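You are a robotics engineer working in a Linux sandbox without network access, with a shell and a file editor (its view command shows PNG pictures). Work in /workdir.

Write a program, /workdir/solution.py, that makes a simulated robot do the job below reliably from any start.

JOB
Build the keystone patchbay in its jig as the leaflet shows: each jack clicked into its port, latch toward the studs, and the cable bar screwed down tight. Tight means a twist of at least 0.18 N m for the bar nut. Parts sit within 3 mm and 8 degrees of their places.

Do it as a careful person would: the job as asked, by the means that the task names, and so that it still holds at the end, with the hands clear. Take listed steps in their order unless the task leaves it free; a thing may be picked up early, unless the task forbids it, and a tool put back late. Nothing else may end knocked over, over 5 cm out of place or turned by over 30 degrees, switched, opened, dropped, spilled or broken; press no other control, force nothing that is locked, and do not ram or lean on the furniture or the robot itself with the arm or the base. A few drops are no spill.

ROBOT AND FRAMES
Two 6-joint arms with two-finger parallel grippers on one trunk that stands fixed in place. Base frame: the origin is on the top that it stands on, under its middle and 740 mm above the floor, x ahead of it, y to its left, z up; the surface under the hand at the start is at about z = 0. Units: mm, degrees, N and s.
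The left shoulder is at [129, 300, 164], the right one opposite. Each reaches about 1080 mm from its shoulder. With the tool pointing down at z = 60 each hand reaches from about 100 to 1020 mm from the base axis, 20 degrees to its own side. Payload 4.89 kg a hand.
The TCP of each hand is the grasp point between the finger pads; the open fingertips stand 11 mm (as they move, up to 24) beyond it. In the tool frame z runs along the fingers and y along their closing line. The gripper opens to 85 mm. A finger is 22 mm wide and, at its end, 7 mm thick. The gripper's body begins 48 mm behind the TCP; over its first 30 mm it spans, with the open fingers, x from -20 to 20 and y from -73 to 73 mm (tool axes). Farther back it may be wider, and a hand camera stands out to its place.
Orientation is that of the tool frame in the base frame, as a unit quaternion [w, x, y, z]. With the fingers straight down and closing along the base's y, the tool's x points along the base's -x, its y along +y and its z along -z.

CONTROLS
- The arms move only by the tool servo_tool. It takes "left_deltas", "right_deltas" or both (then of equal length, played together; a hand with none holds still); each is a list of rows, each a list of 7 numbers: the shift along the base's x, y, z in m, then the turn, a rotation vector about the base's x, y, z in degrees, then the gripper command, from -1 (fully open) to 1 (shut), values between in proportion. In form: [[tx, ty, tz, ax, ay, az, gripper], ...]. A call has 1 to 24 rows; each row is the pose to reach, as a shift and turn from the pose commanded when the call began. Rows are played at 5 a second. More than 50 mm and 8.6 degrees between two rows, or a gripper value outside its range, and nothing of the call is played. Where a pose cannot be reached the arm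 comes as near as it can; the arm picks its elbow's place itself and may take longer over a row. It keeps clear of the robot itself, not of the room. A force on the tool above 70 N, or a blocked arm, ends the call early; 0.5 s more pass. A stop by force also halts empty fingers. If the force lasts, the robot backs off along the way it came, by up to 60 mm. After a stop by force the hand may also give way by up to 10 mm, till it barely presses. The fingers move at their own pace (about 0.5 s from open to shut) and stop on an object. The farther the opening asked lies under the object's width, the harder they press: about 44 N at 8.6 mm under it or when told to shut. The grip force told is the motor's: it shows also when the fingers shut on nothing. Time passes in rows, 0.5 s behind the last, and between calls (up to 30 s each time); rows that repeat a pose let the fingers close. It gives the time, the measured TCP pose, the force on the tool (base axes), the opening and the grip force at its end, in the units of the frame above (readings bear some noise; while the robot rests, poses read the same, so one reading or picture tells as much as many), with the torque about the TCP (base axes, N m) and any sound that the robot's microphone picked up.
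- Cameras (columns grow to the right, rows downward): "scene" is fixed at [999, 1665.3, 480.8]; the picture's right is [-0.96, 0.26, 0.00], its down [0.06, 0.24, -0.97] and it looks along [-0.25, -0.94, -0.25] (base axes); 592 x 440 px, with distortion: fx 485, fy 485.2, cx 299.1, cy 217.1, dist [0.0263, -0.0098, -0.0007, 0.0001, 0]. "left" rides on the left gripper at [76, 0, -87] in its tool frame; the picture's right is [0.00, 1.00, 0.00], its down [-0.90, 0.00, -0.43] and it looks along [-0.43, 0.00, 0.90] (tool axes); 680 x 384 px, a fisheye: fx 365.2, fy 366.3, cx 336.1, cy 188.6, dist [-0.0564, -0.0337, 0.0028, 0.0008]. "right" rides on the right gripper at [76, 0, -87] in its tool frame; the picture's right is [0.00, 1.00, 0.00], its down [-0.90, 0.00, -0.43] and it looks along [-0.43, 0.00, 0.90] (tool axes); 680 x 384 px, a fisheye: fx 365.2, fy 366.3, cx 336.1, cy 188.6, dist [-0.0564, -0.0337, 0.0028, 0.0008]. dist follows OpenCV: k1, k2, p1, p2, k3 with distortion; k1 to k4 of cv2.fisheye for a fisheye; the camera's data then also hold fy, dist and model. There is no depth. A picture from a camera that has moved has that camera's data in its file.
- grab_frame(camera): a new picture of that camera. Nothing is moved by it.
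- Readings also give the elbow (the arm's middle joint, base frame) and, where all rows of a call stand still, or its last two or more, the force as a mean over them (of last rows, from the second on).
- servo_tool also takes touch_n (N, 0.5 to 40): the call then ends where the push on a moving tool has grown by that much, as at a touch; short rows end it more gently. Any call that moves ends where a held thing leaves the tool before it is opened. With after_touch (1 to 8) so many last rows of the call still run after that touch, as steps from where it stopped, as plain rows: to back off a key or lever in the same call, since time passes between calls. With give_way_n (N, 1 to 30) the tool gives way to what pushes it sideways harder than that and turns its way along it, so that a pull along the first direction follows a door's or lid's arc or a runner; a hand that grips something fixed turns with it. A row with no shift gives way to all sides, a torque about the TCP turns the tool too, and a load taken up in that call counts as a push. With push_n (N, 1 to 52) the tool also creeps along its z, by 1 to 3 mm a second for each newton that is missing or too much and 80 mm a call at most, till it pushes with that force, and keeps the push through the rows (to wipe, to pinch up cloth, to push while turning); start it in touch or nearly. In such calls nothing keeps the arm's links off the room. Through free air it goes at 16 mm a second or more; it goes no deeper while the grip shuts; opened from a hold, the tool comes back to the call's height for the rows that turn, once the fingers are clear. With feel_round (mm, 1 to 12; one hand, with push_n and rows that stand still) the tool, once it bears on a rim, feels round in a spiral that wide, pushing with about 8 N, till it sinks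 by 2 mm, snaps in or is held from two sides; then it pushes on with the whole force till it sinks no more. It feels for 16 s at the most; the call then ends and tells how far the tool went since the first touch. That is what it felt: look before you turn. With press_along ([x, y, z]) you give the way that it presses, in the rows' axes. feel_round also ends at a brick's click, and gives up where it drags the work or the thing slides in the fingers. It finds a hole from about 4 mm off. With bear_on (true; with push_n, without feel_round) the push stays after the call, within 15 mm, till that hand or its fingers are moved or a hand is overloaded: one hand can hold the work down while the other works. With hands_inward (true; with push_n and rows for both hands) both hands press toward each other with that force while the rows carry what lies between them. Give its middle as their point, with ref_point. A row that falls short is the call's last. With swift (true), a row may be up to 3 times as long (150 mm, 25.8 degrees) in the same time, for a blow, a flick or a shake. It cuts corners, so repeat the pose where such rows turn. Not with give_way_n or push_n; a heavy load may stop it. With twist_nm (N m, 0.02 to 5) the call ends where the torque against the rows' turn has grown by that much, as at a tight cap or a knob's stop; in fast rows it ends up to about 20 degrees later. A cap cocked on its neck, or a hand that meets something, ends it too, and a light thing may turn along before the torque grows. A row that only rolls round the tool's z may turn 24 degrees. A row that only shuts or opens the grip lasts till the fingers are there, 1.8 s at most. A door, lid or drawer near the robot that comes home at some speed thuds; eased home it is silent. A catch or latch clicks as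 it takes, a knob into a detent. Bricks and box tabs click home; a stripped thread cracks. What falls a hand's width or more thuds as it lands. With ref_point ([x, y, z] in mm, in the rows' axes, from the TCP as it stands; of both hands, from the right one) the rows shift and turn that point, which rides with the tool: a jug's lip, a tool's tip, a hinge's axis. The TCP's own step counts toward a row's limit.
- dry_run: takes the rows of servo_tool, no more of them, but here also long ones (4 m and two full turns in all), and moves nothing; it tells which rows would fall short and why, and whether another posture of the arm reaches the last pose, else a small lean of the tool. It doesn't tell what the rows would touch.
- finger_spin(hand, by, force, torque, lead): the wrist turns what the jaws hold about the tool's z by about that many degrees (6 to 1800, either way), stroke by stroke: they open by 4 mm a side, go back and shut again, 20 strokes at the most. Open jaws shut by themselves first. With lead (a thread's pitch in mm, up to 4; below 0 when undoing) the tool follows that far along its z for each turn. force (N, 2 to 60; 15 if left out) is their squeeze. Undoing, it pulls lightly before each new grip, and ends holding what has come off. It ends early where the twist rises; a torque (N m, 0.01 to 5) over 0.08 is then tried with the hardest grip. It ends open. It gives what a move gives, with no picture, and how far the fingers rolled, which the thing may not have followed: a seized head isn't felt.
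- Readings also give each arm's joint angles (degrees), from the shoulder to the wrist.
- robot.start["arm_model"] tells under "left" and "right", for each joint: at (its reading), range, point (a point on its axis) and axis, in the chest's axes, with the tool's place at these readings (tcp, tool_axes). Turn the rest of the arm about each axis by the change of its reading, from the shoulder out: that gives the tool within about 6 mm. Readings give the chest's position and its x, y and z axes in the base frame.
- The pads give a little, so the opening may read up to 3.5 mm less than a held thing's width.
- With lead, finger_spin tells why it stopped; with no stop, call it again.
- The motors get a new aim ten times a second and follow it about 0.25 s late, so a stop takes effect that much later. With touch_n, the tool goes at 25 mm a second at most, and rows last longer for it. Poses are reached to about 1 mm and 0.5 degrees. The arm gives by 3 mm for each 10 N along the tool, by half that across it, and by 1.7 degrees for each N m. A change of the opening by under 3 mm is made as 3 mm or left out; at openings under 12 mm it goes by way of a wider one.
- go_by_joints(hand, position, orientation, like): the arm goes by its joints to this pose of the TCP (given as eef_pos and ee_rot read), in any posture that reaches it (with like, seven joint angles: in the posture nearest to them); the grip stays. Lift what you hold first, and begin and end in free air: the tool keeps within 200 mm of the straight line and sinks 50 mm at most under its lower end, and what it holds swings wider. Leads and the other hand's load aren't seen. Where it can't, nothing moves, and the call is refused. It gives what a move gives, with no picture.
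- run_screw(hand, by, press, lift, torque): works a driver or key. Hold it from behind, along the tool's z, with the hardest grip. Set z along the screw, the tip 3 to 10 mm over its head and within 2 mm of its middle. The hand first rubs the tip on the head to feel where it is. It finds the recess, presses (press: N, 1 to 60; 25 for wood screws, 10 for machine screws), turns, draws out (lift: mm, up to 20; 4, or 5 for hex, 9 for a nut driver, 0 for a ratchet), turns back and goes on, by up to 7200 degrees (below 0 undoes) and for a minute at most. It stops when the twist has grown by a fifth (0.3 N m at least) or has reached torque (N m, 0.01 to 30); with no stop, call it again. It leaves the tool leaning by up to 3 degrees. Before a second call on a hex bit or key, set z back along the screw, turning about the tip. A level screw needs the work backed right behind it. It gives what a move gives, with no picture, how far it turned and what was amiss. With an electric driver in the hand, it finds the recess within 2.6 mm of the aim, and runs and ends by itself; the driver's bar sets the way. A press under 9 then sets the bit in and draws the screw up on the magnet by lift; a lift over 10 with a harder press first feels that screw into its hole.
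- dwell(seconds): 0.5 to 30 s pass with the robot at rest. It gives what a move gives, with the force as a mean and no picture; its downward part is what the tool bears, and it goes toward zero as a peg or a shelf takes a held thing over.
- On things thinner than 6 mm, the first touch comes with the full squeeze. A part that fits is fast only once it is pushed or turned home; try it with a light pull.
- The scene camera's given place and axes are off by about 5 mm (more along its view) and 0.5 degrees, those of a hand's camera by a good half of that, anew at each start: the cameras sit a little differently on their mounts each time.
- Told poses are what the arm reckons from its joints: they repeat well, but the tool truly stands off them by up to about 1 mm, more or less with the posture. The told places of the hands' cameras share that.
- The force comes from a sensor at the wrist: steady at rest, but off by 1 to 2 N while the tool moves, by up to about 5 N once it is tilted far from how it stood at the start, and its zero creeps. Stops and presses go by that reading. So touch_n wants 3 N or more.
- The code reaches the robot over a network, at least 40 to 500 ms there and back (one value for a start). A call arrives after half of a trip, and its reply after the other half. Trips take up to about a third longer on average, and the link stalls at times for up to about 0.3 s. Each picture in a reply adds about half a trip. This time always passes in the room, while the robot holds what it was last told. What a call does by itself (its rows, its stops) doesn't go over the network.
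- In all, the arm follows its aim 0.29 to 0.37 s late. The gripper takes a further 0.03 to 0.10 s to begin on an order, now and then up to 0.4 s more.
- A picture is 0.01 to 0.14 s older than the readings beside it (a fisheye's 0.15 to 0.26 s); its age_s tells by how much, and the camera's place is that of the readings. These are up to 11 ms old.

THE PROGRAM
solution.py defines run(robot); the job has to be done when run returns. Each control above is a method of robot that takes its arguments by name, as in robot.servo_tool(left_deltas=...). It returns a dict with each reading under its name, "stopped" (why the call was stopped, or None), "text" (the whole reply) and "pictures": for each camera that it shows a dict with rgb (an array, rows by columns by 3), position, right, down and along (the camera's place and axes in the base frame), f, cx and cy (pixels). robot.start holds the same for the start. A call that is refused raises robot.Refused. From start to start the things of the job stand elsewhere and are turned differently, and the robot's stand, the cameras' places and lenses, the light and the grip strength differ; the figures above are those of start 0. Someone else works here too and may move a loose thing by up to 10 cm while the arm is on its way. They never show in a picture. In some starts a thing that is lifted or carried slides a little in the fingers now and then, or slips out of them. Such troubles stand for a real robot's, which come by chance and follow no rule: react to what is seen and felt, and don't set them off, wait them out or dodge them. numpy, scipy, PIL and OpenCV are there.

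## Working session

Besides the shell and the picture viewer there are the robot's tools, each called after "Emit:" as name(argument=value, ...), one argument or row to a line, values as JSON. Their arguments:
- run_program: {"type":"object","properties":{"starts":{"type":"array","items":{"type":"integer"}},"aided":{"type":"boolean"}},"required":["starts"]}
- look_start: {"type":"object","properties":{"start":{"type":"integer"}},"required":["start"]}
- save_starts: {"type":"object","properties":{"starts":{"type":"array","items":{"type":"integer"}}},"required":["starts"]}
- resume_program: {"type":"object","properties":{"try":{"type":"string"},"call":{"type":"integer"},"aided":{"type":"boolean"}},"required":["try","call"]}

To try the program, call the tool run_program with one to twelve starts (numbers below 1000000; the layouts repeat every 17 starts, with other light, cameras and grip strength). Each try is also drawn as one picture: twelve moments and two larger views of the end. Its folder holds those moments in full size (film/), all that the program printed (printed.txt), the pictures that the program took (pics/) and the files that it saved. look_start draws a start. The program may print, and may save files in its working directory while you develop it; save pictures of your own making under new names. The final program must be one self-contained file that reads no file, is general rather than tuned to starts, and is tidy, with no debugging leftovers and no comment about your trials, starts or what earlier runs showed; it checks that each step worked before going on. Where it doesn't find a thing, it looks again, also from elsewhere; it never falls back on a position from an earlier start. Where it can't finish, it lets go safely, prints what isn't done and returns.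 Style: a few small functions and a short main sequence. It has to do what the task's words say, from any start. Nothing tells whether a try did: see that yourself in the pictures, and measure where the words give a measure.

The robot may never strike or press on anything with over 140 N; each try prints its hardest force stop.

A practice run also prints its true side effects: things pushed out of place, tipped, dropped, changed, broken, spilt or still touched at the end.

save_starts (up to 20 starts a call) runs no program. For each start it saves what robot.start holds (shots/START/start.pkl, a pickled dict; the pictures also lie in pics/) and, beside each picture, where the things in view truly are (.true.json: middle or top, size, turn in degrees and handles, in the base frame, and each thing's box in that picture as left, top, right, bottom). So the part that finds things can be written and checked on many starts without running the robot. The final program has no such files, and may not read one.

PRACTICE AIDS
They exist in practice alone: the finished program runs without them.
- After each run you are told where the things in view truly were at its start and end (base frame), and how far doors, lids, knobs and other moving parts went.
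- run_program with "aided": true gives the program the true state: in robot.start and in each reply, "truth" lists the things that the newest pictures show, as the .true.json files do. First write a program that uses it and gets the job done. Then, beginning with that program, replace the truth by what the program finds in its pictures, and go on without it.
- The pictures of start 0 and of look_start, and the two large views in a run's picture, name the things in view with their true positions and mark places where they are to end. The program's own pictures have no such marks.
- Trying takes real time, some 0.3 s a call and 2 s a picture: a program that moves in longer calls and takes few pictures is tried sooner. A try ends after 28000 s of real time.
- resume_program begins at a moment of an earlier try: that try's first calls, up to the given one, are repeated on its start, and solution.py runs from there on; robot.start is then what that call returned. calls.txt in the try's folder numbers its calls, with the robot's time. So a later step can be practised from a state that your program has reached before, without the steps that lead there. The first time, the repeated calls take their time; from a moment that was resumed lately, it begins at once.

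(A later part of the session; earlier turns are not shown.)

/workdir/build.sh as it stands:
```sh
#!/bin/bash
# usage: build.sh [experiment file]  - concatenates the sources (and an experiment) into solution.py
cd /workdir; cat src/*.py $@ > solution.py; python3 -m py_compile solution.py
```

```bash
cd /workdir; cat src/e_*.py src/f_*.py src/g_*.py
```

```text
# ---------------------------------------------------------------- getting about

PARKED = {"left": np.array([-160, -5, 98, 93, 90, -100.0]), "right": np.array([-35, -5, 98, 93, 90, 0.0])}
WIDE_BERTH = np.array([15, 25])
CLUTTER_TOP = 45.0
TABLE = (-3000, -3000, -100), (3000, 3000, 0)
BOARD = (-340, -100, 0), (340, 240, BOARD_TOP)
LEAFLET = shift(0, 240) @ turn(X, -35), ((-255, 0, 0), (255, 150, 335))
FIXTURES = [((-134, -34, 0), (134, 34, PANEL_TOP)),
            *(((x - 3, y - 3, 0), (x + 3, y + 3, STUD_TOP)) for x, y in STUDS),
            *(((x - 8, 109, 0), (x + 8, 151, REST_TOP)) for x in (-63, 63)),
            *(((x - 13, y - 14, 0), (x + 13, y + 14, 13)) for x in (-285, -215, 230, 290) for y in (-25, 45)),
            *(((x - 4, 126, 0), (x + 4, 134, 21)) for x in (-250, -190, 190, 255))]


def viewing(target, yaw, lean, distance):
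    """The tool pose that puts a point in the middle of the hand's picture."""
    camera = pointing((0, 0, 0), yaw, lean) @ CAMERA_MOUNT
    return pointing(target - distance * camera[:3, 2] - camera[:3, 3], yaw, lean)


class Cell:
    """The two arms and what is known of the things around them. One arm works while the other is parked."""

    def __init__(self, robot):
        self.robot, self.panel, self.parts, self.shunned = robot, None, [], []
        self.arms = [Arm(robot, name) for name in PARKED]

    def room(self, without=None, floor=CLUTTER_TOP):
        """What to keep clear of, with the table raised or sunk to this floor."""
        boxes = [(shift(z=floor), TABLE)]
        if self.panel is not None:
            boxes += [(shift(z=min(floor, 0)) @ self.panel, BOARD), (self.panel @ LEAFLET[0], LEAFLET[1])]
            boxes += [(self.panel, corners) for corners in FIXTURES]
        return Room(boxes + [part.box() for part in self.parts if part is not without])

    def idle_rods(self, arm):
        other = next(other for other in self.arms if other is not arm)
        return other.skeleton(PARKED[other.name])[1]

    def routes(self, arm, goal, hand):
        """Clear ways from where the arm is to these joint angles, the best first."""
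        other = next(other for other in self.arms if other is not arm)
        around = hand, self.room(), other.skeleton(other.joints)[1]
        least = np.min([arm.clearances(joints, *around) - 3 for joints in (arm.joints, goal)] + [(5, 10)], axis=0)

        def ways_out(joints):
            low, high = (arm.solve(shift(z=rise) @ arm.skeleton(joints)[0]) for rise in (70, 190))
            hub = np.r_[joints[0], PARKED[arm.name][1:5], joints[5]]
            ways = [joints], [joints, low], [joints, high], [joints, hub], [joints, high, hub]
            return [[tuple(stop) for stop in way] for way in ways if all(stop is not None for stop in way)]

        @functools.lru_cache(None)
        def leg(start, end):
            path = arm.swing(start, end)
            margins = np.array([arm.clearances(joints, *around) for joints in path])
            cost = len(path) + np.maximum(WIDE_BERTH - margins, 0).sum() / 8
            return path, cost if (margins >= least).all() else np.inf

        path, cost = leg(tuple(arm.joints), tuple(goal))
        if cost < len(path) + 2:
            yield path
        ways = [out + back[::-1] for out in ways_out(arm.joints) for back in ways_out(goal)]
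        ways = [[leg(*ends) for ends in zip(way, way[1:])] for way in ways]
        for legs in sorted(ways, key=lambda legs: sum(cost for _, cost in legs))[:6]:
            if all(cost < np.inf for _, cost in legs):
                yield [joints for path, _ in legs for joints in path]

    def way(self, arm, goal, gap, then=()):
        """Tool poses on a clear way to these joint angles, which the robot can follow and go on from to some more."""
        for path in self.routes(arm, goal, arm.balls(gap)) if goal is not None else []:
            poses = [arm.skeleton(joints)[0] for joints in path]
            if arm.rehearse([*poses, *then]):
                return poses
        raise Trouble(f"the {arm.name} arm finds no clear way")

    def park(self, arm):
        if np.abs(arm.joints - PARKED[arm.name]).max() > 3:
            arm.follow(self.way(arm, PARKED[arm.name], arm.gap))

    def go(self, arm, pose, opening=None, then=()):
        """Park the other arm, then take this one through free air to a tool pose."""
        self.park(next(other for other in self.arms if other is not arm))
        self.arms.sort(key=lambda other: other is not arm)
        arm.follow(self.way(arm, arm.solve(pose), max(arm.gap, opening or 0), then), opening)

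    @contextlib.contextmanager
    def trying(self, arm, tool):
        """Remember a tool pose as one to avoid if what is done here ends in trouble."""
        self.shunned.append((arm, tool))
        yield
        self.shunned.pop()

    def shoot(self, arm):
        rods = TRUNK + [rod for each in self.arms for rod in each.skeleton(each.joints)[1][:6]]
        return Shot(self.robot.grab_frame(camera=arm.name)["pictures"][arm.name], arm, rods)

    def viewpoints(self, target, distance, arms, yaw, unlike):
        """Arms and tool poses with a free view of a point, the handiest and most unlike some shots first."""
        room, found = self.room(), []
        for arm, way, lean in itertools.product(arms, range(0, 360, 30), (0, -25, 18, -45)):
            pose = viewing(target, way, lean, distance)
            joints = arm.solve(pose)
            if joints is None:
                continue
            idle = self.idle_rods(arm)
            margins = arm.clearances(joints, hand_balls(85), room, idle)
            eye = (pose @ CAMERA_MOUNT)[:3, 3]
            sight = rod_balls([(target + 50 * Z, eye, 25)])
            if min(*margins, rod_distance(sight, TRUNK + idle + arm.skeleton(joints)[1][:5])) > 0:
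                cost = np.maximum(WIDE_BERTH - margins, 0).sum() * 4 + abs(lean) + 70 * arms.index(arm)
                cost += np.abs(joints - arm.joints).max() / 4 if yaw is None else abs((way - yaw + 180) % 360 - 180)
                for shot in unlike:
                    cost += 400 * max(0.7 - np.linalg.norm(unit(eye - target) - unit(shot.pose[:3, 3] - target)), 0)
                found.append((cost, arm, pose))
        return [choice[1:] for choice in sorted(found, key=lambda choice: choice[0])]

    def look(self, target, distance, arms=None, yaw=None, unlike=()):
        """A picture of a point from about this far, if possible with the hand turned to this yaw."""
        for farther in (0, 60, 140):
            for arm, pose in self.viewpoints(target, distance + farther, arms or list(self.arms), yaw, unlike)[:3]:
                with contextlib.suppress(Trouble):
                    self.go(arm, pose, 85)
                    return self.shoot(arm)
        raise Trouble("no hand gets a view of that place")

    def two_looks(self, target, distance):
        first = self.look(target, distance)
        return [first, self.look(target, distance, unlike=[first])]


# ---------------------------------------------------------------- finding the panel

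ON_THE_FLAT = 30, 30, 1e-3, 1e-3, 1e-3, 30
MOUNT_PLAY = 3, 3, 3, 0.1, 0.1, 0.1


def plane(xs, ys, step, z=0.0):
    x, y = np.meshgrid(np.arange(*xs, step), np.arange(*ys, step))
    return np.stack([x, y, np.full(x.shape, z)], -1)


def spot_panel(shot):
    """How much something in a shot looks like the dark panel near the edge of its board, and its pose."""
    def shades(rgb):
        light = np.log(rgb + 8)
        return np.stack([light[..., 1], 2 * (light[..., 0] - light[..., 2])], -1).astype(np.float32)

    points = plane((-400, 1100), (-1100, 1100), 4, BOARD_TOP)
    rgb, seen = shot.top_view(points)
    view, found = shades(np.where(seen[..., None], rgb, rgb[seen].mean(0))), []
    for yaw in range(0, 360, 4):
        x, y, _ = np.moveaxis(carry(turn(Z, -yaw), plane((-160, 161), (-160, 161), 4)), -1, 0)
        pattern = np.where((y > BOARD[0][1])[..., None], (200, 164, 115), (165, 170, 168))
        pattern[(abs(x) < 128) & (abs(y) < 28)] = 60
        _, match, _, (column, row) = cv2.minMaxLoc(cv2.matchTemplate(view, shades(pattern), cv2.TM_CCOEFF_NORMED))
        found.append((match, shift(*points[row + 40, column + 40, :2]) @ turn(Z, yaw)))
    return max(found, key=lambda choice: choice[0])


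def panel_patches(cell, shot, scale, extra=()):
    scene = [([box(*np.ravel(BOARD, "F"))], cell.panel), *extra]
    patches = [Patch(shot, carry(cell.panel, (x, 0, PANEL_TOP)), (95, 90 + 10 / scale), scale, scene, cell.panel[:3, 0])
               for x in (-95, 0, 95)]
    return [patch for patch in patches if patch.inside.mean() > 0.4]


def find_panel(cell):
    """Look down on the table from high up until the panel is seen."""
    for bearing in (45, 0, -45, 90, -90):
        target = carry(turn(Z, bearing), (540, 0, 0))
        with contextlib.suppress(Trouble):
            arm = next(arm for arm in cell.arms if (arm.side > 0) == (bearing > 0))
            cell.go(arm, viewing(target, bearing, -25, 560))
            shot = cell.shoot(arm)
            match, pose = spot_panel(shot)
            if match > 0.55:
                cell.panel = pose
                for scale in (0.3, 0.5):
                    cell.panel, _ = refine(PANEL, cell.panel, panel_patches(cell, shot, scale), holding(ON_THE_FLAT))
                return
    raise Trouble("the panel was not found")


def adjust_mount(cell, arm, shots, scale):
    """Make the panel's pose and the camera's seat on the hand agree with all of the shots; the misfit left."""
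    for _ in range(12):
        normal, misfits = linalg.block_diag(holding(ON_THE_FLAT), holding(MOUNT_PLAY)), []
        pull = -normal @ np.r_[np.zeros(6), step_between(np.eye(4), arm.mount_error)]
        for shot in shots:
            axes, lever = shot.pose[:3, :3], cell.panel[:3, 3] - shot.pose[:3, 3]
            seeming = np.c_[np.eye(6), -np.kron(np.eye(2), axes)]
            seeming[:3, 9:] = np.radians(np.cross(lever, axes.T)).T
            for patch in panel_patches(cell, shot, scale):
                misfit, patch_normal, patch_pull = patch.compare(PANEL, cell.panel)
                normal, pull = normal + seeming.T @ patch_normal @ seeming, pull + seeming.T @ patch_pull
                misfits.append(misfit / patch.inside.mean())
        step = 1.3 * np.linalg.solve(normal, pull)
        cell.panel, arm.mount_error = nudged(cell.panel, step[:6]), arm.mount_error @ nudged(np.eye(4), step[6:])
        if np.abs(step).max() < 0.06 / scale:
            break
    return np.mean(misfits)


def calibrate(cell, arm, shots):
    """Learn from views of the panel how an arm's camera sits and how the wooden board looks to it."""
    rough, results = cell.panel, []
    for coarsest in (0.25, 0.35, 0.5):
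        cell.panel, arm.mount_error = rough, np.eye(4)
        misfits = [adjust_mount(cell, arm, shots, scale) for scale in (coarsest, 0.7, 1.4)]
        results.append((misfits[-1], cell.panel, arm.mount_error))
    _, cell.panel, arm.mount_error = min(results, key=lambda result: result[0])
    views = [shot.top_view(carry(cell.panel, plane((-330, 330), (-90, 230), 5, BOARD_TOP))) for shot in shots]
    arm.wood = np.median(np.vstack([rgb[seen] for rgb, seen in views]), axis=0)


def get_bearings(cell):
    """Find the panel, and set both hand cameras true by it."""
    for arm in cell.arms:
        arm.move(shift(z=370 - arm.pose[2, 3]) @ arm.pose)
    find_panel(cell)
    for arm in list(cell.arms):
        target, facing = carry(cell.panel, (-50 * arm.side, 0, PANEL_TOP)), heading(cell.panel[:, 0])
        views = (0, 260), (90, 200), (180, 260), (270, 200)
        calibrate(cell, arm, [cell.look(target, distance, [arm], facing + yaw) for yaw, distance in views])


# ---------------------------------------------------------------- finding the parts

# Hue, its tolerance and the least saturation of each colour, in a picture balanced by the board's wood.
HUES = {"blue": (124, 35, 0.28), "green": (-127, 25, 0.35), "red": (-3, 17, 0.45),
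        "orange": (-39, 14, 0.58), "yellow": (-79, 11, 0.58)}
KINDS = dict.fromkeys(["blue", "green", "red", "orange", "white"], JACK) | {"yellow": NUT, "steel": SPACER}
TABLE_TO_WOOD = np.array([0.88, 1.06, 1.42])
COLOUR_WEIGHT, LEANING_GAIN, LEAST_SHARE = 4.0, 300.0, 0.35
LABEL = [box(-124, -100, -27, -9, BOARD_TOP, PANEL_TOP)]


class Part:
    """A part of the kit: roughly placed until it has been examined, loose until it has been fitted."""

    def __init__(self, kind, colour, pose, score=0.0):
        self.kind, self.colour, self.pose, self.score = kind, colour, pose, score
        self.examined = self.flat = self.fitted = False

    def __str__(self):
        return f"{self.colour} {self.kind.name}"

    def leave_at(self, cell, pose):
        """Note that it has left the hand there, so that it is the first to be looked for, on the ground below."""
        level = ground_level(*carry(inverse(cell.panel), pose[:3, 3])[:2])
        self.pose, self.score, self.examined = self.kind.lowered(pose, level), np.inf, False
        cell.parts.append(self)

    def box(self):
        reach = np.hypot(*np.sort(self.kind.half)[1:]) if self.kind is JACK else self.kind.half[0] + 3
        half = self.kind.half if self.examined or self.kind is BAR else np.array([reach, reach, self.kind.half[2]])
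        return self.pose, (-half, half)


def above(values, level, softness):
    return np.clip((values - level) / softness + 0.5, 0, 1).astype(np.float32)


def evidence(shot, points):
    """How much each of a level grid of points shows of each colour, and which of the points are seen."""
    def tones(rgb):
        red, green, blue = np.moveaxis(np.log((rgb + 8.0) / (shot.arm.wood + 8)), -1, 0)
        return (red + green + blue) / 3, (red - green + 0.2) + 1j * (blue - green - 0.32)

    rgb, seen = shot.top_view(points)
    light, tone = tones(rgb)
    ground = np.where((seen & (light > -0.65))[..., None], rgb, np.minimum(shot.arm.wood * TABLE_TO_WOOD, 255))
    window = 2 * int(32 / np.linalg.norm(points[0, 1] - points[0, 0])) + 1
    ground_light, ground_tone = tones(cv2.medianBlur(ground.astype(np.uint8), window))
    maps = {colour: above(np.abs(tone), least, 0.1)
            * above(tolerance, np.abs(np.angle(tone * np.exp(-1j * np.radians(hue)), deg=True)), 6)
            for colour, (hue, tolerance, least) in HUES.items()}
    light, on_wood = light - ground_light, above(np.abs(ground_tone), 0.25, 0.1)
    maps["pale"] = above(0.22, np.abs(tone), 0.1) * above(light, -0.45, 0.2)
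    maps["white"] = maps["pale"] * above(light, 0.13 - 0.3 * on_wood, 0.1)
    maps["dark"], maps["light"] = above(-light, 0.7, 0.3), light.astype(np.float32)
    maps["odd"] = above(np.hypot(light, 1.5 * np.abs(tone - ground_tone)), 0.2, 0.2)
    return maps, seen


def ground_level(x, y):
    """The height of the board or the table at a place in the panel's frame."""
    (x0, y0, _), (x1, y1, _) = BOARD
    return BOARD_TOP * ((x0 < x) & (x < x1) & (y0 < y) & (y < y1))


def disc_mean(values, outer, inner=0.0):
    distance = np.hypot(*np.mgrid[-6:7, -6:7]) * 1.5
    weights = above(outer, distance, 1.5) * above(distance, inner - 1, 1.5)
    return cv2.filter2D(values, -1, weights / weights.sum())


def spot_parts(cell, shots, least=0.55):
    """Put what the shots show in the place of the loose parts known in the region that they cover."""
    grid = plane((-540, 540), (-240, 345), 1.5)
    x, y = grid[..., 0], grid[..., 1]
    grid[..., 2] = ground_level(x, y)
    known = [(part.kind.shape, part.pose) for part in cell.parts if part.fitted or part.kind is BAR]
    sums, weights = dict.fromkeys(KINDS, 0.0), dict.fromkeys(KINDS, 0.0)
    for shot, height in itertools.product(shots, (12, 34)):
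        points, eye = carry(cell.panel, grid + height * Z), shot.pose[:3, 3]
        maps, seen = evidence(shot, points)
        for shape, pose in [(LABEL, cell.panel), *known]:
            hit = cast(eye, unit(points - eye).reshape(-1, 3), shape, pose)[0].reshape(seen.shape) < np.inf
            seen &= ~ndimage.binary_dilation(hit, iterations=2)
        weight = disc_mean(seen.astype(np.float32), 7) ** 4 * (400 / np.linalg.norm(points - eye, axis=-1)) ** 4
        if height == 12:
            scores = {colour: disc_mean(maps[colour], 8) for colour in KINDS if colour != "steel"}
        else:
            bore = disc_mean(maps["light"], 6.5, 5) - disc_mean(maps["light"], 2)
            scores = {"steel": np.clip(bore / 0.6, 0, 1) * disc_mean(maps["pale"], 6.5, 5)}
        for colour, score in scores.items():
            sums[colour], weights[colour] = sums[colour] + weight * score, weights[colour] + weight
    places = carry(cell.panel, grid)
    possible = (y < 245) | (np.abs(x) > 265)
    for base in [np.zeros(3)] + [arm.shoulder for arm in cell.arms]:
        possible &= np.linalg.norm((places - base)[..., :2], axis=-1) > 82
    for colour, kind in KINDS.items():
        score = sums[colour] / (weights[colour] + 0.15) * possible
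        covered = [part for part in cell.parts if part.colour == colour and part.kind is kind and not part.fitted
                   and weights[colour].flat[np.linalg.norm(places - part.pose[:3, 3], axis=-1).argmin()] > 0.6]
        cell.parts = [part for part in cell.parts if part not in covered]
        blobs, count = ndimage.label(score > least)
        for blob in (blobs == number + 1 for number in range(count)):
            part = Part(kind, colour, shift(*places[blob].mean(0) + kind.half[2] * Z), score[blob].max())
            if all(apart(part.pose, other.pose)[0] > 16 for other in cell.parts):
                cell.parts.append(part)


class Search:
    """The colours that some shots show around a point, to lay the shape of a part over."""

    def __init__(self, part, shots, reach):
        self.kind, self.size = part.kind, np.linalg.norm(part.kind.half)
        self.step, self.rim = max(1, self.size / 40), int(reach / max(1, self.size / 40))
        half = (int((1.25 * self.size + 4) / self.step) + self.rim) * self.step
        self.points = plane((-half, half + 0.1), (-half, half + 0.1), self.step) + part.pose[:3, 3]
        self.views = []
        for shot in shots:
            maps, seen = evidence(shot, self.points)
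            names = part.colour, "white" if part.colour == "white" else "pale", "dark", "odd"
            self.views.append((shot.pose[:3, 3], np.stack([(maps.get(name, 0) - 0.45) * seen for name in names], -1)))

    def match(self, pose):
        """The pose shifted to where its paints fit best, how much speaks for it, and what share of the most."""
        score, most, core = 0.0, 0.0, self.points[self.rim:-self.rim, self.rim:-self.rim]
        for eye, maps in self.views:
            depth, _, paint = cast(eye, unit(core - eye).reshape(-1, 3), self.kind.shape, pose)
            covered = depth.reshape(core.shape[:2]) < np.inf
            pattern = np.eye(4)[paint.reshape(covered.shape)] * covered[..., None] * (1, 1, 2.5, 0.2)
            most += 0.55 * pattern.sum()
            fringe = ndimage.binary_dilation(covered, iterations=4) & ~ndimage.binary_dilation(covered)
            pattern[..., BODY] -= 0.5 * (fringe - fringe.sum() / fringe.size)
            score = score + cv2.matchTemplate(maps.astype(np.float32), pattern.astype(np.float32), cv2.TM_CCORR)
        _, best, _, (column, row) = cv2.minMaxLoc(score)
        return shift((column - self.rim) * self.step, (row - self.rim) * self.step) @ pose, best, best / most


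def part_patches(cell, part, pose, shots, scale):
    size = 2 * np.linalg.norm(part.kind.half) + 14
    scene = [([box(*np.ravel(BOARD, "F")), *PANEL], cell.panel)]
    scene += [(other.kind.shape, other.pose) for other in cell.parts if other.examined and other is not part]
    return [Patch(shot, pose[:3, 3], (size, size), scale * min(1, 130 / size), scene) for shot in shots]


def best_fit(cell, part, shots, search, guesses, give):
    """Refine some guesses of a part's pose as far as they may give; the least cost and the pose with it."""
    def cost(fit):
        return fit[1] - COLOUR_WEIGHT * search.match(fit[0])[1]

    if part.kind.round(guesses[0]):
        give = (*give[:5], 1e-3)
    patches = part_patches(cell, part, guesses[0], shots, 1)
    rough, _ = min((refine(part.kind.shape, pose, patches, holding(give)) for pose in guesses), key=cost)
    fine = refine(part.kind.shape, rough, part_patches(cell, part, rough, shots, 2), holding(give))
    return cost(fine) / len(shots), fine[0]


def examine(cell, part, shots, reach=14):
    """Find just how a part lies from close shots of it; whether it is there at all."""
    kind, search, guesses = part.kind, Search(part, shots, reach), []
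    x, y, _ = carry(inverse(cell.panel), part.pose[:3, 3])
    levels = [REST_TOP] if kind is BAR else sorted({ground_level(x + a, y + b) for a in (-25, 25) for b in (-25, 25)})
    for level in levels:
        for poses in kind.resting(np.r_[part.pose[:2, 3], level], 5 if kind is BAR else 12):
            matches = [search.match(pose) for pose in poses]
            scores = np.array([score for _, score, _ in matches])
            guesses += itertools.compress(matches, scores == ndimage.maximum_filter1d(scores, 3, mode="wrap"))
    if max(share for _, _, share in guesses) < 0.25:
        return False
    guesses = [pose for pose, _, _ in sorted(guesses, key=lambda guess: -guess[1])[:8]]
    flat_cost, flat = best_fit(cell, part, shots, search, guesses, ON_THE_FLAT)
    tilts = [np.r_[0, 0, 0, 22 * unit(np.array([a, b, 0]))] for a in (-1, 0, 1) for b in (-1, 0, 1) if a or b]
    matches = [search.match(kind.lowered(nudged(pose, tilt), levels[0])) for pose in guesses for tilt in tilts]
    guesses = [flat] + [pose for pose, _, _ in sorted(matches, key=lambda guess: -guess[1])[:7]]
    free_cost, free = best_fit(cell, part, shots, search, guesses, (5, 5, 3, 8, 8, 8))
    pose = flat if free_cost > flat_cost - LEANING_GAIN else free
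    if search.match(pose)[2] < LEAST_SHARE:
        return False
    part.pose, part.flat, part.examined = pose, pose is flat, True
    return True


def inspect(cell, part):
    """Look closely at a part and at its neighbours; whether it is there."""
    shots = cell.two_looks(part.pose[:3, 3], 300 if part.kind is BAR else 175)
    for other in cell.parts:
        if other is not part and not (other.examined or other.fitted) and apart(part.pose, other.pose)[0] < 70:
            examine(cell, other, shots)
    return examine(cell, part, shots)


def survey(cell, turned=0, least=0.55):
    """Look over the board and the table around it for the loose parts."""
    facing, shots = heading(cell.panel[:, 0]) + turned, []
    for x, yaw in ((320, 90), (320, 270), (110, 270), (110, 90), (-110, 90), (-110, 270), (-320, 270), (-320, 90)):
        with contextlib.suppress(Trouble):
            shots.append(cell.look(carry(cell.panel, (x, 60, 16)), 380, yaw=facing + yaw))
    spot_parts(cell, shots, least)


def locate(cell, seat):
    """A loose part for a seat, examined. Looks again, near its last place and then everywhere, if it is not there."""
    for attempt in range(4):
        parts = [part for part in cell.parts if part.kind is seat.kind and part.colour == seat.colour and not part.fitted]
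        goal = cell.panel @ seat.pose
        parts.sort(key=lambda part: apart(part.pose, goal)[0] - 1000 * (min(part.score, 0.75) + np.isinf(part.score)))
        if parts and inspect(cell, parts[0]):
            return parts[0]
        if parts:
            cell.parts.remove(parts[0])
            spot_parts(cell, cell.two_looks(parts[0].pose[:3, 3], 380))
        else:
            survey(cell, 45 * (attempt + 1), 0.55 - 0.05 * attempt)
    raise Trouble(f"no {seat.colour} {seat.kind.name} was found")
```

```bash
cd /workdir; cat src/h_*.py src/i_*.py src/j_*.py
```

```text
# ---------------------------------------------------------------- choosing holds

HOVER, SLACK, STROKE, OVERTRAVEL = 60, 16, 60, 18
TIGHTEST, EASY = np.array([-10, 1.5]), np.array([18, 8])
STAGE_SPOTS = [(x, y) for y in (72, -66, 190) for x in range(-180, 181, 45)] + [(-172, 15), (172, 15)]
# Number of moves, number of spots tried, and the cost of a plan found before that makes this search needless.
SEARCHES = (1, 0, 0), (2, 6, 60), (2, 99, 95), (3, 5, 110), (3, 12, 170)
Seat = collections.namedtuple("Seat", "name kind colour pose entry fit")
Move = collections.namedtuple("Move", "arm grasp start end final")


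def free_spots(cell, part, goal):
    """Points on the board where a part may be set down, the best first."""
    room, found = cell.room(part, floor=-100), []
    for x, y in STAGE_SPOTS:
        spot = carry(cell.panel, (x, y, BOARD_TOP))
        space = room.clearance(np.array([[*spot + 5 * Z, 0]]))
        if space > 30:
            way = np.linalg.norm(spot - goal[:3, 3]) + np.linalg.norm(spot - part.pose[:3, 3]) / 2
            found.append((way - 5 * min(space, 40), spot))
    return [spot for _, spot in sorted(found, key=lambda choice: choice[0])]


def visits(kind, tool, final):
    """The poses that a hand is told to take for its work at a tool pose; at a seat, the last one makes it press."""
    poses = [shift(z=HOVER) @ tool, tool]
    if final and kind is NUT:
        poses += [tool @ turn(Z, -STROKE), tool @ turn(Z, STROKE)]
    return poses + [shift(z=-(OVERTRAVEL if kind is JACK else 6)) @ tool] * final


class Planner:
    """Finds the holds (arm, number of a grasp) that bring a part to its seat, with stops on the board if need be."""

    def __init__(self, cell, part, seat):
        self.cell, self.part, self.seat, self.kind = cell, part, seat, part.kind
        self.room, self.ground = cell.room(part, floor=-5), Room([(np.eye(4), TABLE), (cell.panel, BOARD)])
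        self.idle = {arm: cell.idle_rods(arm) for arm in cell.arms}
        self.places = {"start": part.pose, "seat": cell.panel @ seat.pose}
        for rank, spot in enumerate(free_spots(cell, part, self.places["seat"])):
            for rest, poses in zip(range(self.kind.safe_rests), self.kind.resting(spot, 30)):
                self.places.update({(rank, rest, yaw): pose for yaw, pose in enumerate(poses)})
        for name in ("grasps", "effort", "onward", "stops"):
            setattr(self, name, functools.lru_cache(None)(getattr(self, name)))

    def grasps(self, place):
        """For each grasp that comes from above at a place and clears the ground: its cost and the twins it suits."""
        if place not in ("start", "seat") and place != (0, place[1], 0):
            return self.grasps((0, place[1], 0))
        found = collections.defaultdict(list)
        for twin, (number, (grasp, cost)) in itertools.product(self.kind.twins, enumerate(self.kind.grasps)):
            tool = self.places[place] @ twin @ grasp
            lean, skew = np.degrees([np.arccos(np.clip(-tool[2, 2], -1, 1)), np.arcsin(min(abs(tool[2, 1]), 1))])
            if lean > 62 or skew > 35 or place == "seat" and (lean > 1 or abs(grasp[1, 1]) < 0.9):
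                continue
            if self.ground.clearance(placed(hand_balls(round(self.kind.width(grasp))), tool)) > TIGHTEST[1]:
                found[number].append((cost + lean / 15 + skew / 3, twin))
        return found

    def awkwardness(self, arm, tool, width, final):
        """What it costs that an arm comes near things when it works at a tool pose; infinite if it cannot."""
        solutions = [arm.solve(pose) for pose in visits(self.kind, tool, final)]
        if any(joints is None for joints in solutions) or np.ptp(solutions, axis=0).max() > 150:
            return np.inf
        hand, margins = np.vstack([hand_balls(round(width)), hand_balls(round(width) + SLACK)]), EASY
        for joints in solutions:
            robot, room = arm.clearances(joints, hand, self.room, self.idle[arm])
            margins = np.minimum(margins, (robot, np.inf if final and joints is solutions[-1] else room))
            if (margins < TIGHTEST).any():
                return np.inf
        failures = sum(other is arm and max(apart(tool, pose)) < 10 for other, pose in self.cell.shunned)
        return (EASY - margins) @ (2, 1.5) + 70 * failures

    def effort(self, hold, place):
        """The cost of a hold at a place, and the part's pose there that suits it best."""
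        arm, grasp = hold[0], self.kind.grasps[hold[1]][0]
        ways = [(cost, self.places[place] @ twin) for cost, twin in self.grasps(place).get(hold[1], [])]
        ways = [(cost + self.awkwardness(arm, pose @ grasp, self.kind.width(grasp), place == "seat"), pose)
                for cost, pose in ways]
        return min(ways, key=lambda way: way[0], default=(np.inf, None))

    def onward(self, hold, moves, spots):
        """The cost of getting to the seat in so many moves, the first with this hold, and where that one ends."""
        if moves == 1:
            return self.effort(hold, "seat")[0], "seat"
        best = np.inf, None
        for cost, place, then in self.stops(moves - 1, spots):
            least = cost + 12 * (then[0] is not hold[0]) + min(
                (own for own, _ in self.grasps(place).get(hold[1], [])), default=np.inf)
            if least < best[0] - 2:
                total = cost + 12 * (then[0] is not hold[0]) + self.effort(hold, place)[0]
                best = (total, place) if total < best[0] else best
        return best

    def stops(self, moves, spots):
        """Cost, place and hold for each way to the seat in so many moves from one of the best spots."""
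        ways = [(place, hold) for place in self.places if place not in ("start", "seat") and place[0] < spots
                for hold in itertools.product(self.cell.arms, self.grasps(place))]
        ways = [(self.onward(hold, moves, spots)[0] + self.effort(hold, place)[0] + place[0] / 2, place, hold)
                for place, hold in ways if self.onward(hold, moves, spots)[0] < np.inf]
        return sorted((way for way in ways if way[0] < np.inf), key=lambda way: way[0])

    def next_move(self):
        holds = [(self.effort(hold, "start")[0] + 6 * self.cell.arms.index(hold[0]), hold)
                 for hold in itertools.product(self.cell.arms, self.grasps("start"))]
        best = np.inf, None
        for moves, spots, enough in SEARCHES[0 if self.part.flat else 1:]:
            if best[0] < enough:
                break
            for cost, hold in holds:
                if cost < np.inf and cost + self.onward(hold, moves, spots)[0] + 20 * moves < best[0]:
                    rest, place = self.onward(hold, moves, spots)
                    ends = (self.effort(hold, end)[1] for end in ("start", place))
                    best = cost + rest + 20 * moves, Move(hold[0], self.kind.grasps[hold[1]][0], *ends, moves == 1)
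        if best[1] is None:
            raise Trouble(f"no hand can get hold of the {self.part.colour} {self.kind.name}")
        return best[1]


# ---------------------------------------------------------------- handling

PANEL_PLAY = 1.5, 1.5, 1e-3, 1e-3, 1e-3, 0.3
IN_THE_FINGERS = 3, 3, 1e-3, 1e-3, 1e-3, 1
PITCH, MOST_STROKES, TIGHT = 1.0, 26, 0.35


class Stuck(Exception):
    """A part sits in its seat so that it can be neither finished nor taken out."""


def check_grip(arm):
    if abs(arm.gap + 1 - arm.part.kind.width(arm.grasp)) > 3.5:
        raise Trouble(f"the {arm.part} is not in the fingers as it should be")


def seen_at(cell, part, pose, shot, give, axes=np.eye(3)):
    """The pose near a given one at which a shot shows a part, as far as it may give along these axes."""
    if part.kind.round(pose):
        give = (*give[:5], 1e-3)
    for scale in (1, 2.4):
        pose, _ = refine(part.kind.shape, pose, part_patches(cell, part, pose, [shot], scale), holding(give, axes))
    return pose


def seen_panel(cell, shot, extra=()):
    """How the panel stands off its usual place, as seen from close by."""
    scene = [(part.kind.shape, part.pose) for part in cell.parts if part.fitted] + list(extra)
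    panel, _ = refine(PANEL, cell.panel, panel_patches(cell, shot, 1.6, scene), holding(PANEL_PLAY))
    print("   panel", step_between(cell.panel, panel).round(1))
    return panel @ inverse(cell.panel)


def approach(cell, part, move):
    """Bring the open hand over a part, make sure of the way onward, and take a last look at the part."""
    arm, width = move.arm, part.kind.width(move.grasp)
    hover, *then = visits(part.kind, move.start @ move.grasp, False)
    with cell.trying(arm, then[0]):
        cell.go(arm, hover, width + SLACK, then)
    hover, *then = visits(part.kind, move.end @ move.grasp, move.final)
    with cell.trying(arm, then[0]):
        cell.way(arm, arm.solve(hover), width, then)
    shot = cell.shoot(arm)
    part.pose = seen_at(cell, part, move.start, shot, ON_THE_FLAT)
    distance, angle = apart(part.pose, move.start)
    if distance > 4 or angle > 8 or Search(part, [shot], 3).match(part.pose)[2] < 0.25:
        raise Trouble(f"the {part} is no longer where it was")


def pick(cell, part, move):
    """Grip a part, see how it sits in the fingers, and lift it."""
    arm, tool = move.arm, part.pose @ move.grasp
    with cell.trying(arm, tool):
        arm.move(shift(z=38) @ tool)
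        if arm.lower(tool, touch=6, slow=6, beyond=0) > 2.5:
            raise Trouble(f"the fingers met something on their way to the {part}")
        arm.grip(0)
        arm.part, arm.grasp = part, move.grasp
        cell.parts.remove(part)
        check_grip(arm)
    pose = shift(z=part.pose[2, 3] - arm.held()[2, 3]) @ arm.held()
    if move.final:
        pose = seen_at(cell, part, pose, cell.shoot(arm), IN_THE_FINGERS, arm.pose[:3, :3])
    arm.grasp = inverse(pose) @ arm.pose
    arm.rise(HOVER)
    check_grip(arm)


def let_go(cell, arm):
    """Open the fingers and draw the hand up and away."""
    if arm.part:
        arm.part.leave_at(cell, arm.held())
        arm.part = None
    arm.grip(min(max(arm.opening, arm.gap + SLACK - 2), 85))
    arm.rise(HOVER)


def set_down(cell, arm, place):
    tool = place @ arm.grasp
    with cell.trying(arm, tool):
        cell.go(arm, shift(z=HOVER) @ tool)
        check_grip(arm)
        arm.move(shift(z=22) @ tool)
        arm.lower(tool, touch=4, beyond=5)
    let_go(cell, arm)


def bring_over(cell, arm, seat, place):
    """Carry the part over its seat and line it up by a picture from there; the pose that it is to have."""
    cell.go(arm, shift(z=HOVER) @ place @ arm.grasp)
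    check_grip(arm)
    shot = cell.shoot(arm)
    slide = apart(arm.held(), seen_at(cell, arm.part, arm.held(), shot, IN_THE_FINGERS, arm.pose[:3, :3]))
    if slide[0] > 1.3 or slide[1] > 3:
        raise Trouble(f"the {arm.part} has slid in the fingers")
    place = seen_panel(cell, shot, [(seat.kind.shape, arm.held())]) @ place
    for rise in (10, 4):
        arm.move(shift(z=seat.entry + rise) @ place @ arm.grasp, pace=20)
    return place


def click_in(cell, arm, seat, place):
    """Push a jack into its port until it snaps. Once it is in the port, pulling it would lift the panel."""
    tool = place @ arm.grasp
    arm.lower(shift(z=seat.entry) @ tool, touch=5, beyond=5)
    for attempt in range(4):
        if attempt % 2:
            snapped = arm.push(50) if attempt > 1 else arm.push(35, feel_round=3)
        else:
            arm.lower(shift(z=-OVERTRAVEL) @ frame(tool[:3, :3], (*arm.pose[:2, 3], tool[2, 3])),
                      touch=22 + 8 * attempt, slow=30, beyond=0, pace=2)
            snapped = "snap" in arm.reply["text"]
        height = arm.pose[2, 3] - tool[2, 3]
        if snapped or attempt > 1 and height < 0.7:
            return
        if attempt > 0 and height > seat.entry - 1.5:
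            raise Trouble("the jack did not find its port")
    raise Stuck


def slide_on(cell, arm, seat, place):
    """Lower a part over its studs, and feel for them if it lands on their tips."""
    tool = place @ arm.grasp
    for _ in range(3):
        if arm.pose[2, 3] - tool[2, 3] > seat.entry - 4:
            arm.lower(shift(z=seat.entry) @ tool, touch=7, beyond=7)
        if arm.pose[2, 3] - tool[2, 3] < seat.entry - 4 and arm.lower(tool, touch=10) < 2.5:
            return
        arm.push(10, feel_round=3)
        tool[:2, 3] = arm.pose[:2, 3]
    raise Trouble(f"the {arm.part} did not go down over the stud")


def screw_down(cell, arm, seat, place):
    """Start a nut on its stud, run it down stroke by stroke and tighten it."""
    def rolled(roll, sunk=0.0):
        return nudged(place, np.array([0, 0, height - sunk, 0, 0, -roll])) @ arm.grasp

    height, rolls = seat.entry, np.linspace(-STROKE, STROKE, 7)
    arm.follow([rolled(roll, -4) for roll in np.linspace(0, -STROKE, 10)])
    height += arm.lower(rolled(-STROKE), touch=4) - 1.5
    width = NUT.width(arm.grasp)
    print("   nut starts at", height)
    for stroke in range(MOST_STROKES):
        if arm.servo([rolled(roll, (roll + STROKE) / 360 * PITCH) for roll in rolls[1:]], twist_nm=0.2):
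            break
        height -= 2 * STROKE / 360 * PITCH
        arm.servo([arm.aim] * 2 + [rolled(roll) for roll in rolls[-2::-1]], width + 10)
        arm.servo([arm.aim] * 2, width - 5)
        check_grip(arm)
    print("   strokes", stroke, height)
    for _ in range(3):
        arm.read(cell.robot.finger_spin(hand=arm.name, by=180, force=20, torque=TIGHT, lead=PITCH))
        arm.aim, arm.opening = arm.pose, arm.gap
        if "rose to the torque" in arm.reply["text"]:
            return
    raise Stuck


def check_seated(cell, arm, part, place):
    """Look whether a part has stayed in its seat."""
    shot = cell.shoot(arm)
    part.pose = place
    expected = seen_panel(cell, shot, [(part.kind.shape, place)]) @ place
    seen = seen_at(cell, part, expected, shot, (0.1, 0.1, 5, 1e-3, 1e-3, 1e-3))
    print("   seated", step_between(expected, seen), Search(part, [shot], 3).match(seen)[2])
    part.fitted = part.examined = True


# ---------------------------------------------------------------- the job

def seats():
    """The leaflet's steps in their order. A seat's entry is how far above it the part first engages."""
    for colour, port in (("blue", 1), ("blue", 2), ("orange", 3), ("orange", 7), ("green", 4), ("green", 8),
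                         ("red", 6), ("white", 5)):
        pose = shift(*PORTS[port], BOARD_TOP) @ shift(*JACK.middle)
        yield Seat(f"the {colour} jack in port {port}", JACK, colour, pose, PANEL_TOP - BOARD_TOP, click_in)
    for number, stud in enumerate(STUDS, 1):
        yield Seat(f"the spacer on stud {number}", SPACER, "steel", shift(*stud, 34), STUD_TOP - 17, slide_on)
    yield Seat("the cable bar on the spacers", BAR, "white", shift(0, STUDS[0][1], 53.5), STUD_TOP - 51, slide_on)
    for number, stud in enumerate(STUDS, 1):
        yield Seat(f"the nut on stud {number}", NUT, "yellow", shift(*stud, 63.5), STUD_TOP - 56, screw_down)


def recover(cell, move):
    """After a trouble: put back what the hand still holds, and get the hand clear."""
    arm = cell.arms[0]
    with contextlib.suppress(Trouble):
        if arm.part and arm.gap > 5 and apart(arm.held(), move.start)[0] > 10:
            arm.rise(max(move.end[2, 3] + HOVER - arm.held()[2, 3], 1))
            return set_down(cell, arm, move.start)
    with contextlib.suppress(Trouble):
        if arm.part or arm.pose[2, 3] < 90:
            let_go(cell, arm)


def advance(cell, seat):
    """Take a part one move nearer to a seat; whether it is then fitted there."""
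    part = locate(cell, seat)
    move = Planner(cell, part, seat).next_move()
    try:
        approach(cell, part, move)
        pick(cell, part, move)
        if move.final:
            seat.fit(cell, move.arm, seat, bring_over(cell, move.arm, seat, move.end))
            let_go(cell, move.arm)
            check_seated(cell, move.arm, part, move.end)
        else:
            set_down(cell, move.arm, move.end)
    except Trouble:
        recover(cell, move)
        raise
    return move.final


def install(cell, seat):
    """Fit a part to a seat, with new tries after troubles; whether that worked."""
    troubles = 0
    for _ in range(24):
        try:
            if advance(cell, seat):
                return True
        except Trouble as trouble:
            print(f"Trouble with {seat.name}: {trouble}.")
            troubles += 1
            if troubles > 6:
                break
        except Stuck:
            let_go(cell, cell.arms[0])
            break
    return False


def build(cell, to_do):
    while to_do and install(cell, to_do[0]):
        print(f"Done: {to_do.pop(0).name}.")
    cell.park(cell.arms[0])
    if to_do:
        print("Not done: " + ", ".join(seat.name for seat in to_do) + ".")


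def run(robot):
    cell = Cell(robot)
    get_bearings(cell)
    cell.parts.append(Part(BAR, "white", cell.panel @ shift(0, 130, REST_TOP + BAR.half[2])))
    survey(cell)
    build(cell, list(seats()))
```

```bash
cd /workdir; cat dbg.py dev.py ex11.py mkresume.py t7.py
```

```text
import pickle, time, traceback
np.set_printoptions(suppress=True, precision=1, linewidth=200)
LOG = open("log.txt", "w"); STATE = dict(calls=0, t=0, truth=None, shots=[], depth=0, marks=[])
_print = print
def log(*a): _print(f"{STATE['calls']:4d} {STATE['t']:6.0f} " + " " * STATE["depth"], *a, file=LOG, flush=True)
def print(*a):
    log(*a)
    if not str(a[0]).startswith((" ", "Done")): _print(*a)
class Proxy:
    def __init__(s, r): s.r, s.start, s.Refused = r, r.start, r.Refused
    def __getattr__(s, n):
        def call(**k):
            STATE["calls"] += 1
            try: out = getattr(s.r, n)(**k)
            except s.Refused as e: log("refused", n, e); raise
            STATE["t"] = out.get("time_s", STATE["t"])
            if n == "grab_frame": STATE["truth"] = out.get("truth")
            heard = [l for l in out["text"].split("\n") if "heard" in l or l.startswith("hardest") and l != STATE.get("hardest")]
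            for l in heard:
                if l.startswith("hardest"): STATE["hardest"] = l; _print(l)
            opts = {a: b for a, b in k.items() if "deltas" not in a}
            if n not in ("dry_run", "grab_frame") and (heard or out.get("stopped") or opts):
                h = k.get("hand") or [a for a in k if "deltas" in a][0][:-7]
                log(" ", n[:6], opts, "z", out[h + "_eef_pos"][2], "F", out[h + "_wrist_force"], "Tz", out[h + "_wrist_torque"][2], "gap", out[h + "_finger_gap"], ("touch" if "as was asked" in str(out.get("stopped")) else str(out.get("stopped") or "")[:150]), *heard)
            return out
        return call
def truth_near(pose):
    T = [t for t in STATE["truth"] or [] if "centre" in t]
    if not T: return ""
    t = min(T, key=lambda t: np.linalg.norm(np.subtract(t["centre"], pose[:3, 3])))
    return f"| {t['name']} true-est {np.subtract(t['centre'], pose[:3, 3])} tilt {t.get('tilt')} est {np.degrees(np.arccos(np.clip(pose[2, 2], -1, 1))):.0f}"
def loc(cell, pose): return carry(inverse(cell.panel), pose[:3, 3])
def wrap(name, after):
    f = globals()[name]
    def g(*a, **k):
        out = f(*a, **k); after(out, *a, **k); return out
    globals()[name] = g
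_shoot = Cell.shoot
def shoot(s, arm):
    shot = _shoot(s, arm)
    STATE["shots"].append(dict(call=STATE["calls"], name=arm.name, gap=arm.gap, pose=arm.pose, joints=[(a.name, a.joints) for a in s.arms], truth=STATE["truth"], grasp=arm.grasp,
        part=arm.part and (arm.part.kind.name, arm.part.colour), lens={k: v for k, v in shot.lens.items() if k != "rgb"}))
    if arm.part: log("held", f"gap {arm.gap}", truth_near(arm.held()))
    return shot
Cell.shoot = shoot
_next = Planner.next_move
def next_move(s):
    m = _next(s); lean = lambda P: round(np.degrees(np.arccos(min(1, -(P @ m.grasp)[2, 2]))))
    log("MOVE", s.part.colour, m.arm.name, loc(s.cell, m.start), "->", "seat" if m.final else loc(s.cell, m.end), "lean", lean(m.start), lean(m.end), "width", round(s.kind.width(m.grasp), 1))
    return m
Planner.next_move = next_move
wrap("examine", lambda ok, cell, part, *a, **k: log("examine", part.colour, ok, loc(cell, part.pose), "flat" if part.flat else "LEANING", truth_near(part.pose)))
wrap("seen_at", lambda pose, cell, part, start, *a, **k: log("seen_at", step_between(start, pose), truth_near(pose)))
wrap("spot_parts", lambda _, cell, *a, **k: log("spotted", [(p.colour, *loc(cell, p.pose)[:2].round().astype(int).tolist(), round(float(p.score), 2)) for p in cell.parts if not p.fitted]))
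wrap("calibrate", lambda _, cell, arm, *a: log("calibrated", arm.name, step_between(np.eye(4), arm.mount_error), cell.panel[:2, 3], round(heading(cell.panel[:, 0]), 2)))
def snapshot(cell, tag):
    STATE["marks"].append(dict(call=STATE["calls"], tag=tag, panel=cell.panel, order=[a.name for a in cell.arms], arms={a.name: (a.mount_error, a.wood, a.aim, a.opening, a.tare) for a in cell.arms},
        parts=[(p.kind.name, p.colour, p.pose, p.score, p.examined, p.flat, p.fitted) for p in cell.parts]))
    pickle.dump((STATE["shots"], STATE["marks"]), open("data.pkl", "wb"))
_locate = locate
def locate(cell, seat):
    STATE["cell"] = cell; snapshot(cell, seat.name); log("LOCATE", seat.name); return _locate(cell, seat)
_run = run
def run(robot):
    t0 = time.time()
    try: (resume if "RESUME" in globals() else _run)(Proxy(robot))
    except Exception: log(traceback.format_exc()); _print(traceback.format_exc()[-700:])
    if "cell" in STATE: snapshot(STATE["cell"], "end")
    _print("sim", STATE["t"], "real", round(time.time() - t0), "calls", STATE["calls"])

def resume(robot):
    import base64
    m, model = pickle.loads(base64.b64decode(RESUME)); robot.start = dict(model, **robot.start); cell = Cell(robot); STATE["calls"] = m["call"]
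    cell.panel = m["panel"]; cell.arms.sort(key=lambda a: m["order"].index(a.name))
    for a in cell.arms: a.mount_error, a.wood, a.aim, a.opening, a.tare = m["arms"][a.name]
    for n, c, pose, score, ex, flat, fit in m["parts"]:
        p = Part({k.name: k for k in (JACK, NUT, SPACER, BAR)}[n], c, pose, score); p.examined, p.flat, p.fitted = ex, flat, fit; cell.parts.append(p)
    to_do = list(seats()); k = [s.name for s in to_do].index(m["tag"])
    build(cell, globals().get("PICK", lambda x: x)(to_do[k:]))
import glob, pickle, json, time
exec(''.join(open(f).read() for f in sorted(glob.glob('/workdir/src/*.py'))))
from PIL import Image
import cam
np.set_printoptions(suppress=True,precision=2,linewidth=200)
class FakeArm:
    def __init__(s): s.gap=85.; s.mount_error=np.eye(4)
def tile(ims,cols,out,zoom=1):
    ims=[cv2.resize(np.clip(m,0,255).astype(np.uint8),None,fx=zoom,fy=zoom,interpolation=cv2.INTER_CUBIC) if zoom!=1 else np.clip(m,0,255).astype(np.uint8) for m in ims]
    h=max(m.shape[0] for m in ims); w=max(m.shape[1] for m in ims)
    W=np.zeros((h*((len(ims)+cols-1)//cols),w*cols,3),np.uint8)
    for i,m in enumerate(ims): W[(i//cols)*h:(i//cols)*h+m.shape[0],(i%cols)*w:(i%cols)*w+m.shape[1]]=m if m.ndim==3 else m[...,None]
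    Image.fromarray(W).save(out)
def loadshot(f,A):
    d=pickle.load(open(f,'rb')); A.gap=d['gap']; return Shot(d['lens'],A,TRUNK)
def adj(s,P):
    R=s.pose[:3,:3]; lever=P[:3,3]-s.pose[:3,3]
    J=np.zeros((6,12)); J[:,:6]=np.eye(6); J[:3,6:9]=-R; J[3:,9:]=-R; J[:3,9:]=np.radians(np.cross(lever,R.T)).T
    return J
def fitdims(D,keys,model,P,ps,gain=1.3,h=.3):
    def res(d):
        S=model(d); return np.concatenate([((p.rgb-p.shade(p.draw(S,Q)[1]))*p.inside[...,None]).ravel() for p,Q in zip(ps,P)])
    r=res(D); w=1/(1+(r/20)**2); J=np.array([(res(dict(D,**{k:D[k]+h}))-res(dict(D,**{k:D[k]-h})))/(2*h) for k in keys])
    d=-np.linalg.solve((J*w)@J.T+1e3*np.eye(len(J)),(J*w)@r)
    for k,v in zip(keys,d): D[k]=round(float(D[k]+gain*np.clip(v,-.7,.7)),2)
def outline(p,S,J,gain=1.3,z=2):
    f=p.draw(S,J)[1]; im=cv2.resize(np.clip(p.rgb*gain,0,255),None,fx=z,fy=z,interpolation=cv2.INTER_CUBIC)
    f=cv2.resize(cv2.medianBlur(f.astype(np.float32),3),None,fx=z,fy=z,interpolation=cv2.INTER_NEAREST)
    e=np.zeros(f.shape,bool); e[1:]|=f[1:]!=f[:-1]; e[:,1:]|=f[:,1:]!=f[:,:-1]; im[e]=im[e]*.4+np.array([0,255,0])*.6; return im
def big(im,z=2): return cv2.resize(np.clip(im,0,255),None,fx=z,fy=z,interpolation=cv2.INTER_CUBIC)
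class FakeRobot:
    class Refused(Exception): pass
    def __init__(s):
        s.start=pickle.load(open('/workdir/shots/0/start.pkl','rb'))
def loadrun(d):
    P,T,_,_,out=pickle.load(open(d+'/data.pkl','rb')); cell=Cell(FakeRobot()); arms={a.name:a for a in cell.arms}; S={}
    for k,v in out.items():
        for n,j in v['joints']: arms[n].joints=j
        arms[v['name']].gap=v['gap']; S[k]=Shot(v['lens'],arms[v['name']],TRUNK+[r for a in cell.arms for r in a.skeleton(a.joints)[1][:6]]); S[k].joints=v['joints']
    cell.panel=P
    return cell,P,T,S
def ortho(s,P,z=17,res=1,xs=(-520,520),ys=(-200,300)):
    g=np.stack(np.meshgrid(np.arange(*xs,res),np.arange(*ys,res)[::-1],[z]),-1)[:,:,0]
    rgb,ins=s.sample(carry(P,g)); return rgb*ins[...,None]
def loadcal(r):
    cell,P,T,S=loadrun(r); C=pickle.load(open('/workdir/cal.pkl','rb'))
    for a in cell.arms: a.mount_error,cell.panel,a.wood=C[r,a.name]
    return cell,P,T,S
RUNS=sorted(glob.glob('runs/01[89]_*'))
KINDN={k.name:k for k in (JACK,NUT,SPACER,BAR)}
def restore(cell,m):
    cell.panel=m['panel']; cell.arms.sort(key=lambda a:m['order'].index(a.name)); cell.parts=[]
    for a in cell.arms: a.mount_error,a.wood,a.aim,a.opening,a.tare=m['arms'][a.name]
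    for n,c,pose,score,ex,flat,fit in m['parts']:
        p=Part(KINDN[n],c,pose,score); p.examined,p.flat,p.fitted=ex,flat,fit; cell.parts.append(p)
def loadtry(d,call):
    shots,marks=pickle.load(open(d+'/data.pkl','rb')); cell=Cell(FakeRobot()); restore(cell,([m for m in marks if m['call']<=call] or marks)[-1 if marks[0]['call']<=call else 0]); arms={a.name:a for a in cell.arms}; S={}
    files=sorted(f for f in glob.glob(d+'/pics/*.png') if '/000_' not in f)
    for v,f in zip(shots,files):
        if abs(v['call']-call)>40: continue
        for n,j in v['joints']: arms[n].joints=j
        arms[v['name']].gap=v['gap']; s=S[v['call']]=Shot(dict(v['lens'],rgb=np.array(Image.open(f).convert('RGB'))),arms[v['name']],TRUNK+[r for a in cell.arms for r in a.skeleton(a.joints)[1][:6]]); s.v=v
    for v in shots:
        if v['call']<=call:
            for n,j in v['joints']: arms[n].joints=j
    return cell,S
def local(cell,p): return carry(inverse(cell.panel),p)

_seats=seats
def seats(): return list(_seats())[7:]
import pickle,sys,base64,os
d,call=sys.argv[1],int(sys.argv[2]); marks=pickle.load(open(f'runs/{d}/data.pkl','rb'))[1]
m=[m for m in marks if m['call']<=call and m['tag']!='end'][-1]; st=pickle.load(open('shots/0/start.pkl','rb'))
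open('res.py','w').write('\nRESUME=%r\n'%base64.b64encode(pickle.dumps((m,{'arm_model':st['arm_model']})))+(f'PICK=lambda x:{sys.argv[3]}\n' if len(sys.argv)>3 else ''))
os.system('./build.sh dbg.py res.py'); print('resume',d,'at call',m['call'],m['tag'])
from dev import *
cell,S=loadtry('runs/020_start17',227)
p=[p for p in cell.parts if p.colour=='orange' and p.score==2][0]; examine(cell,p,[S[c] for c in sorted(S) if c<=227][-2:])
seat=list(seats())[2]; m=Planner(cell,p,seat).next_move(); A=m.arm
for dz in (15,0):
    q=A.solve(shift(z=dz)@m.end@m.grasp); print(q); _,rods=A.skeleton(q)
    for k,r in enumerate(rods): print(k,local(cell,r[0]),local(cell,r[1]),r[2],round(Room([(cell.panel@LEAFLET[0],LEAFLET[1])]).clearance(rod_balls([r]))),round(cell.room(floor=0).clearance(rod_balls([r]))))
print([t for t in pickle.load(open('shots/17/start.pkl','rb')).get('truth',[])][:0] if glob.glob('shots/17') else '')
```

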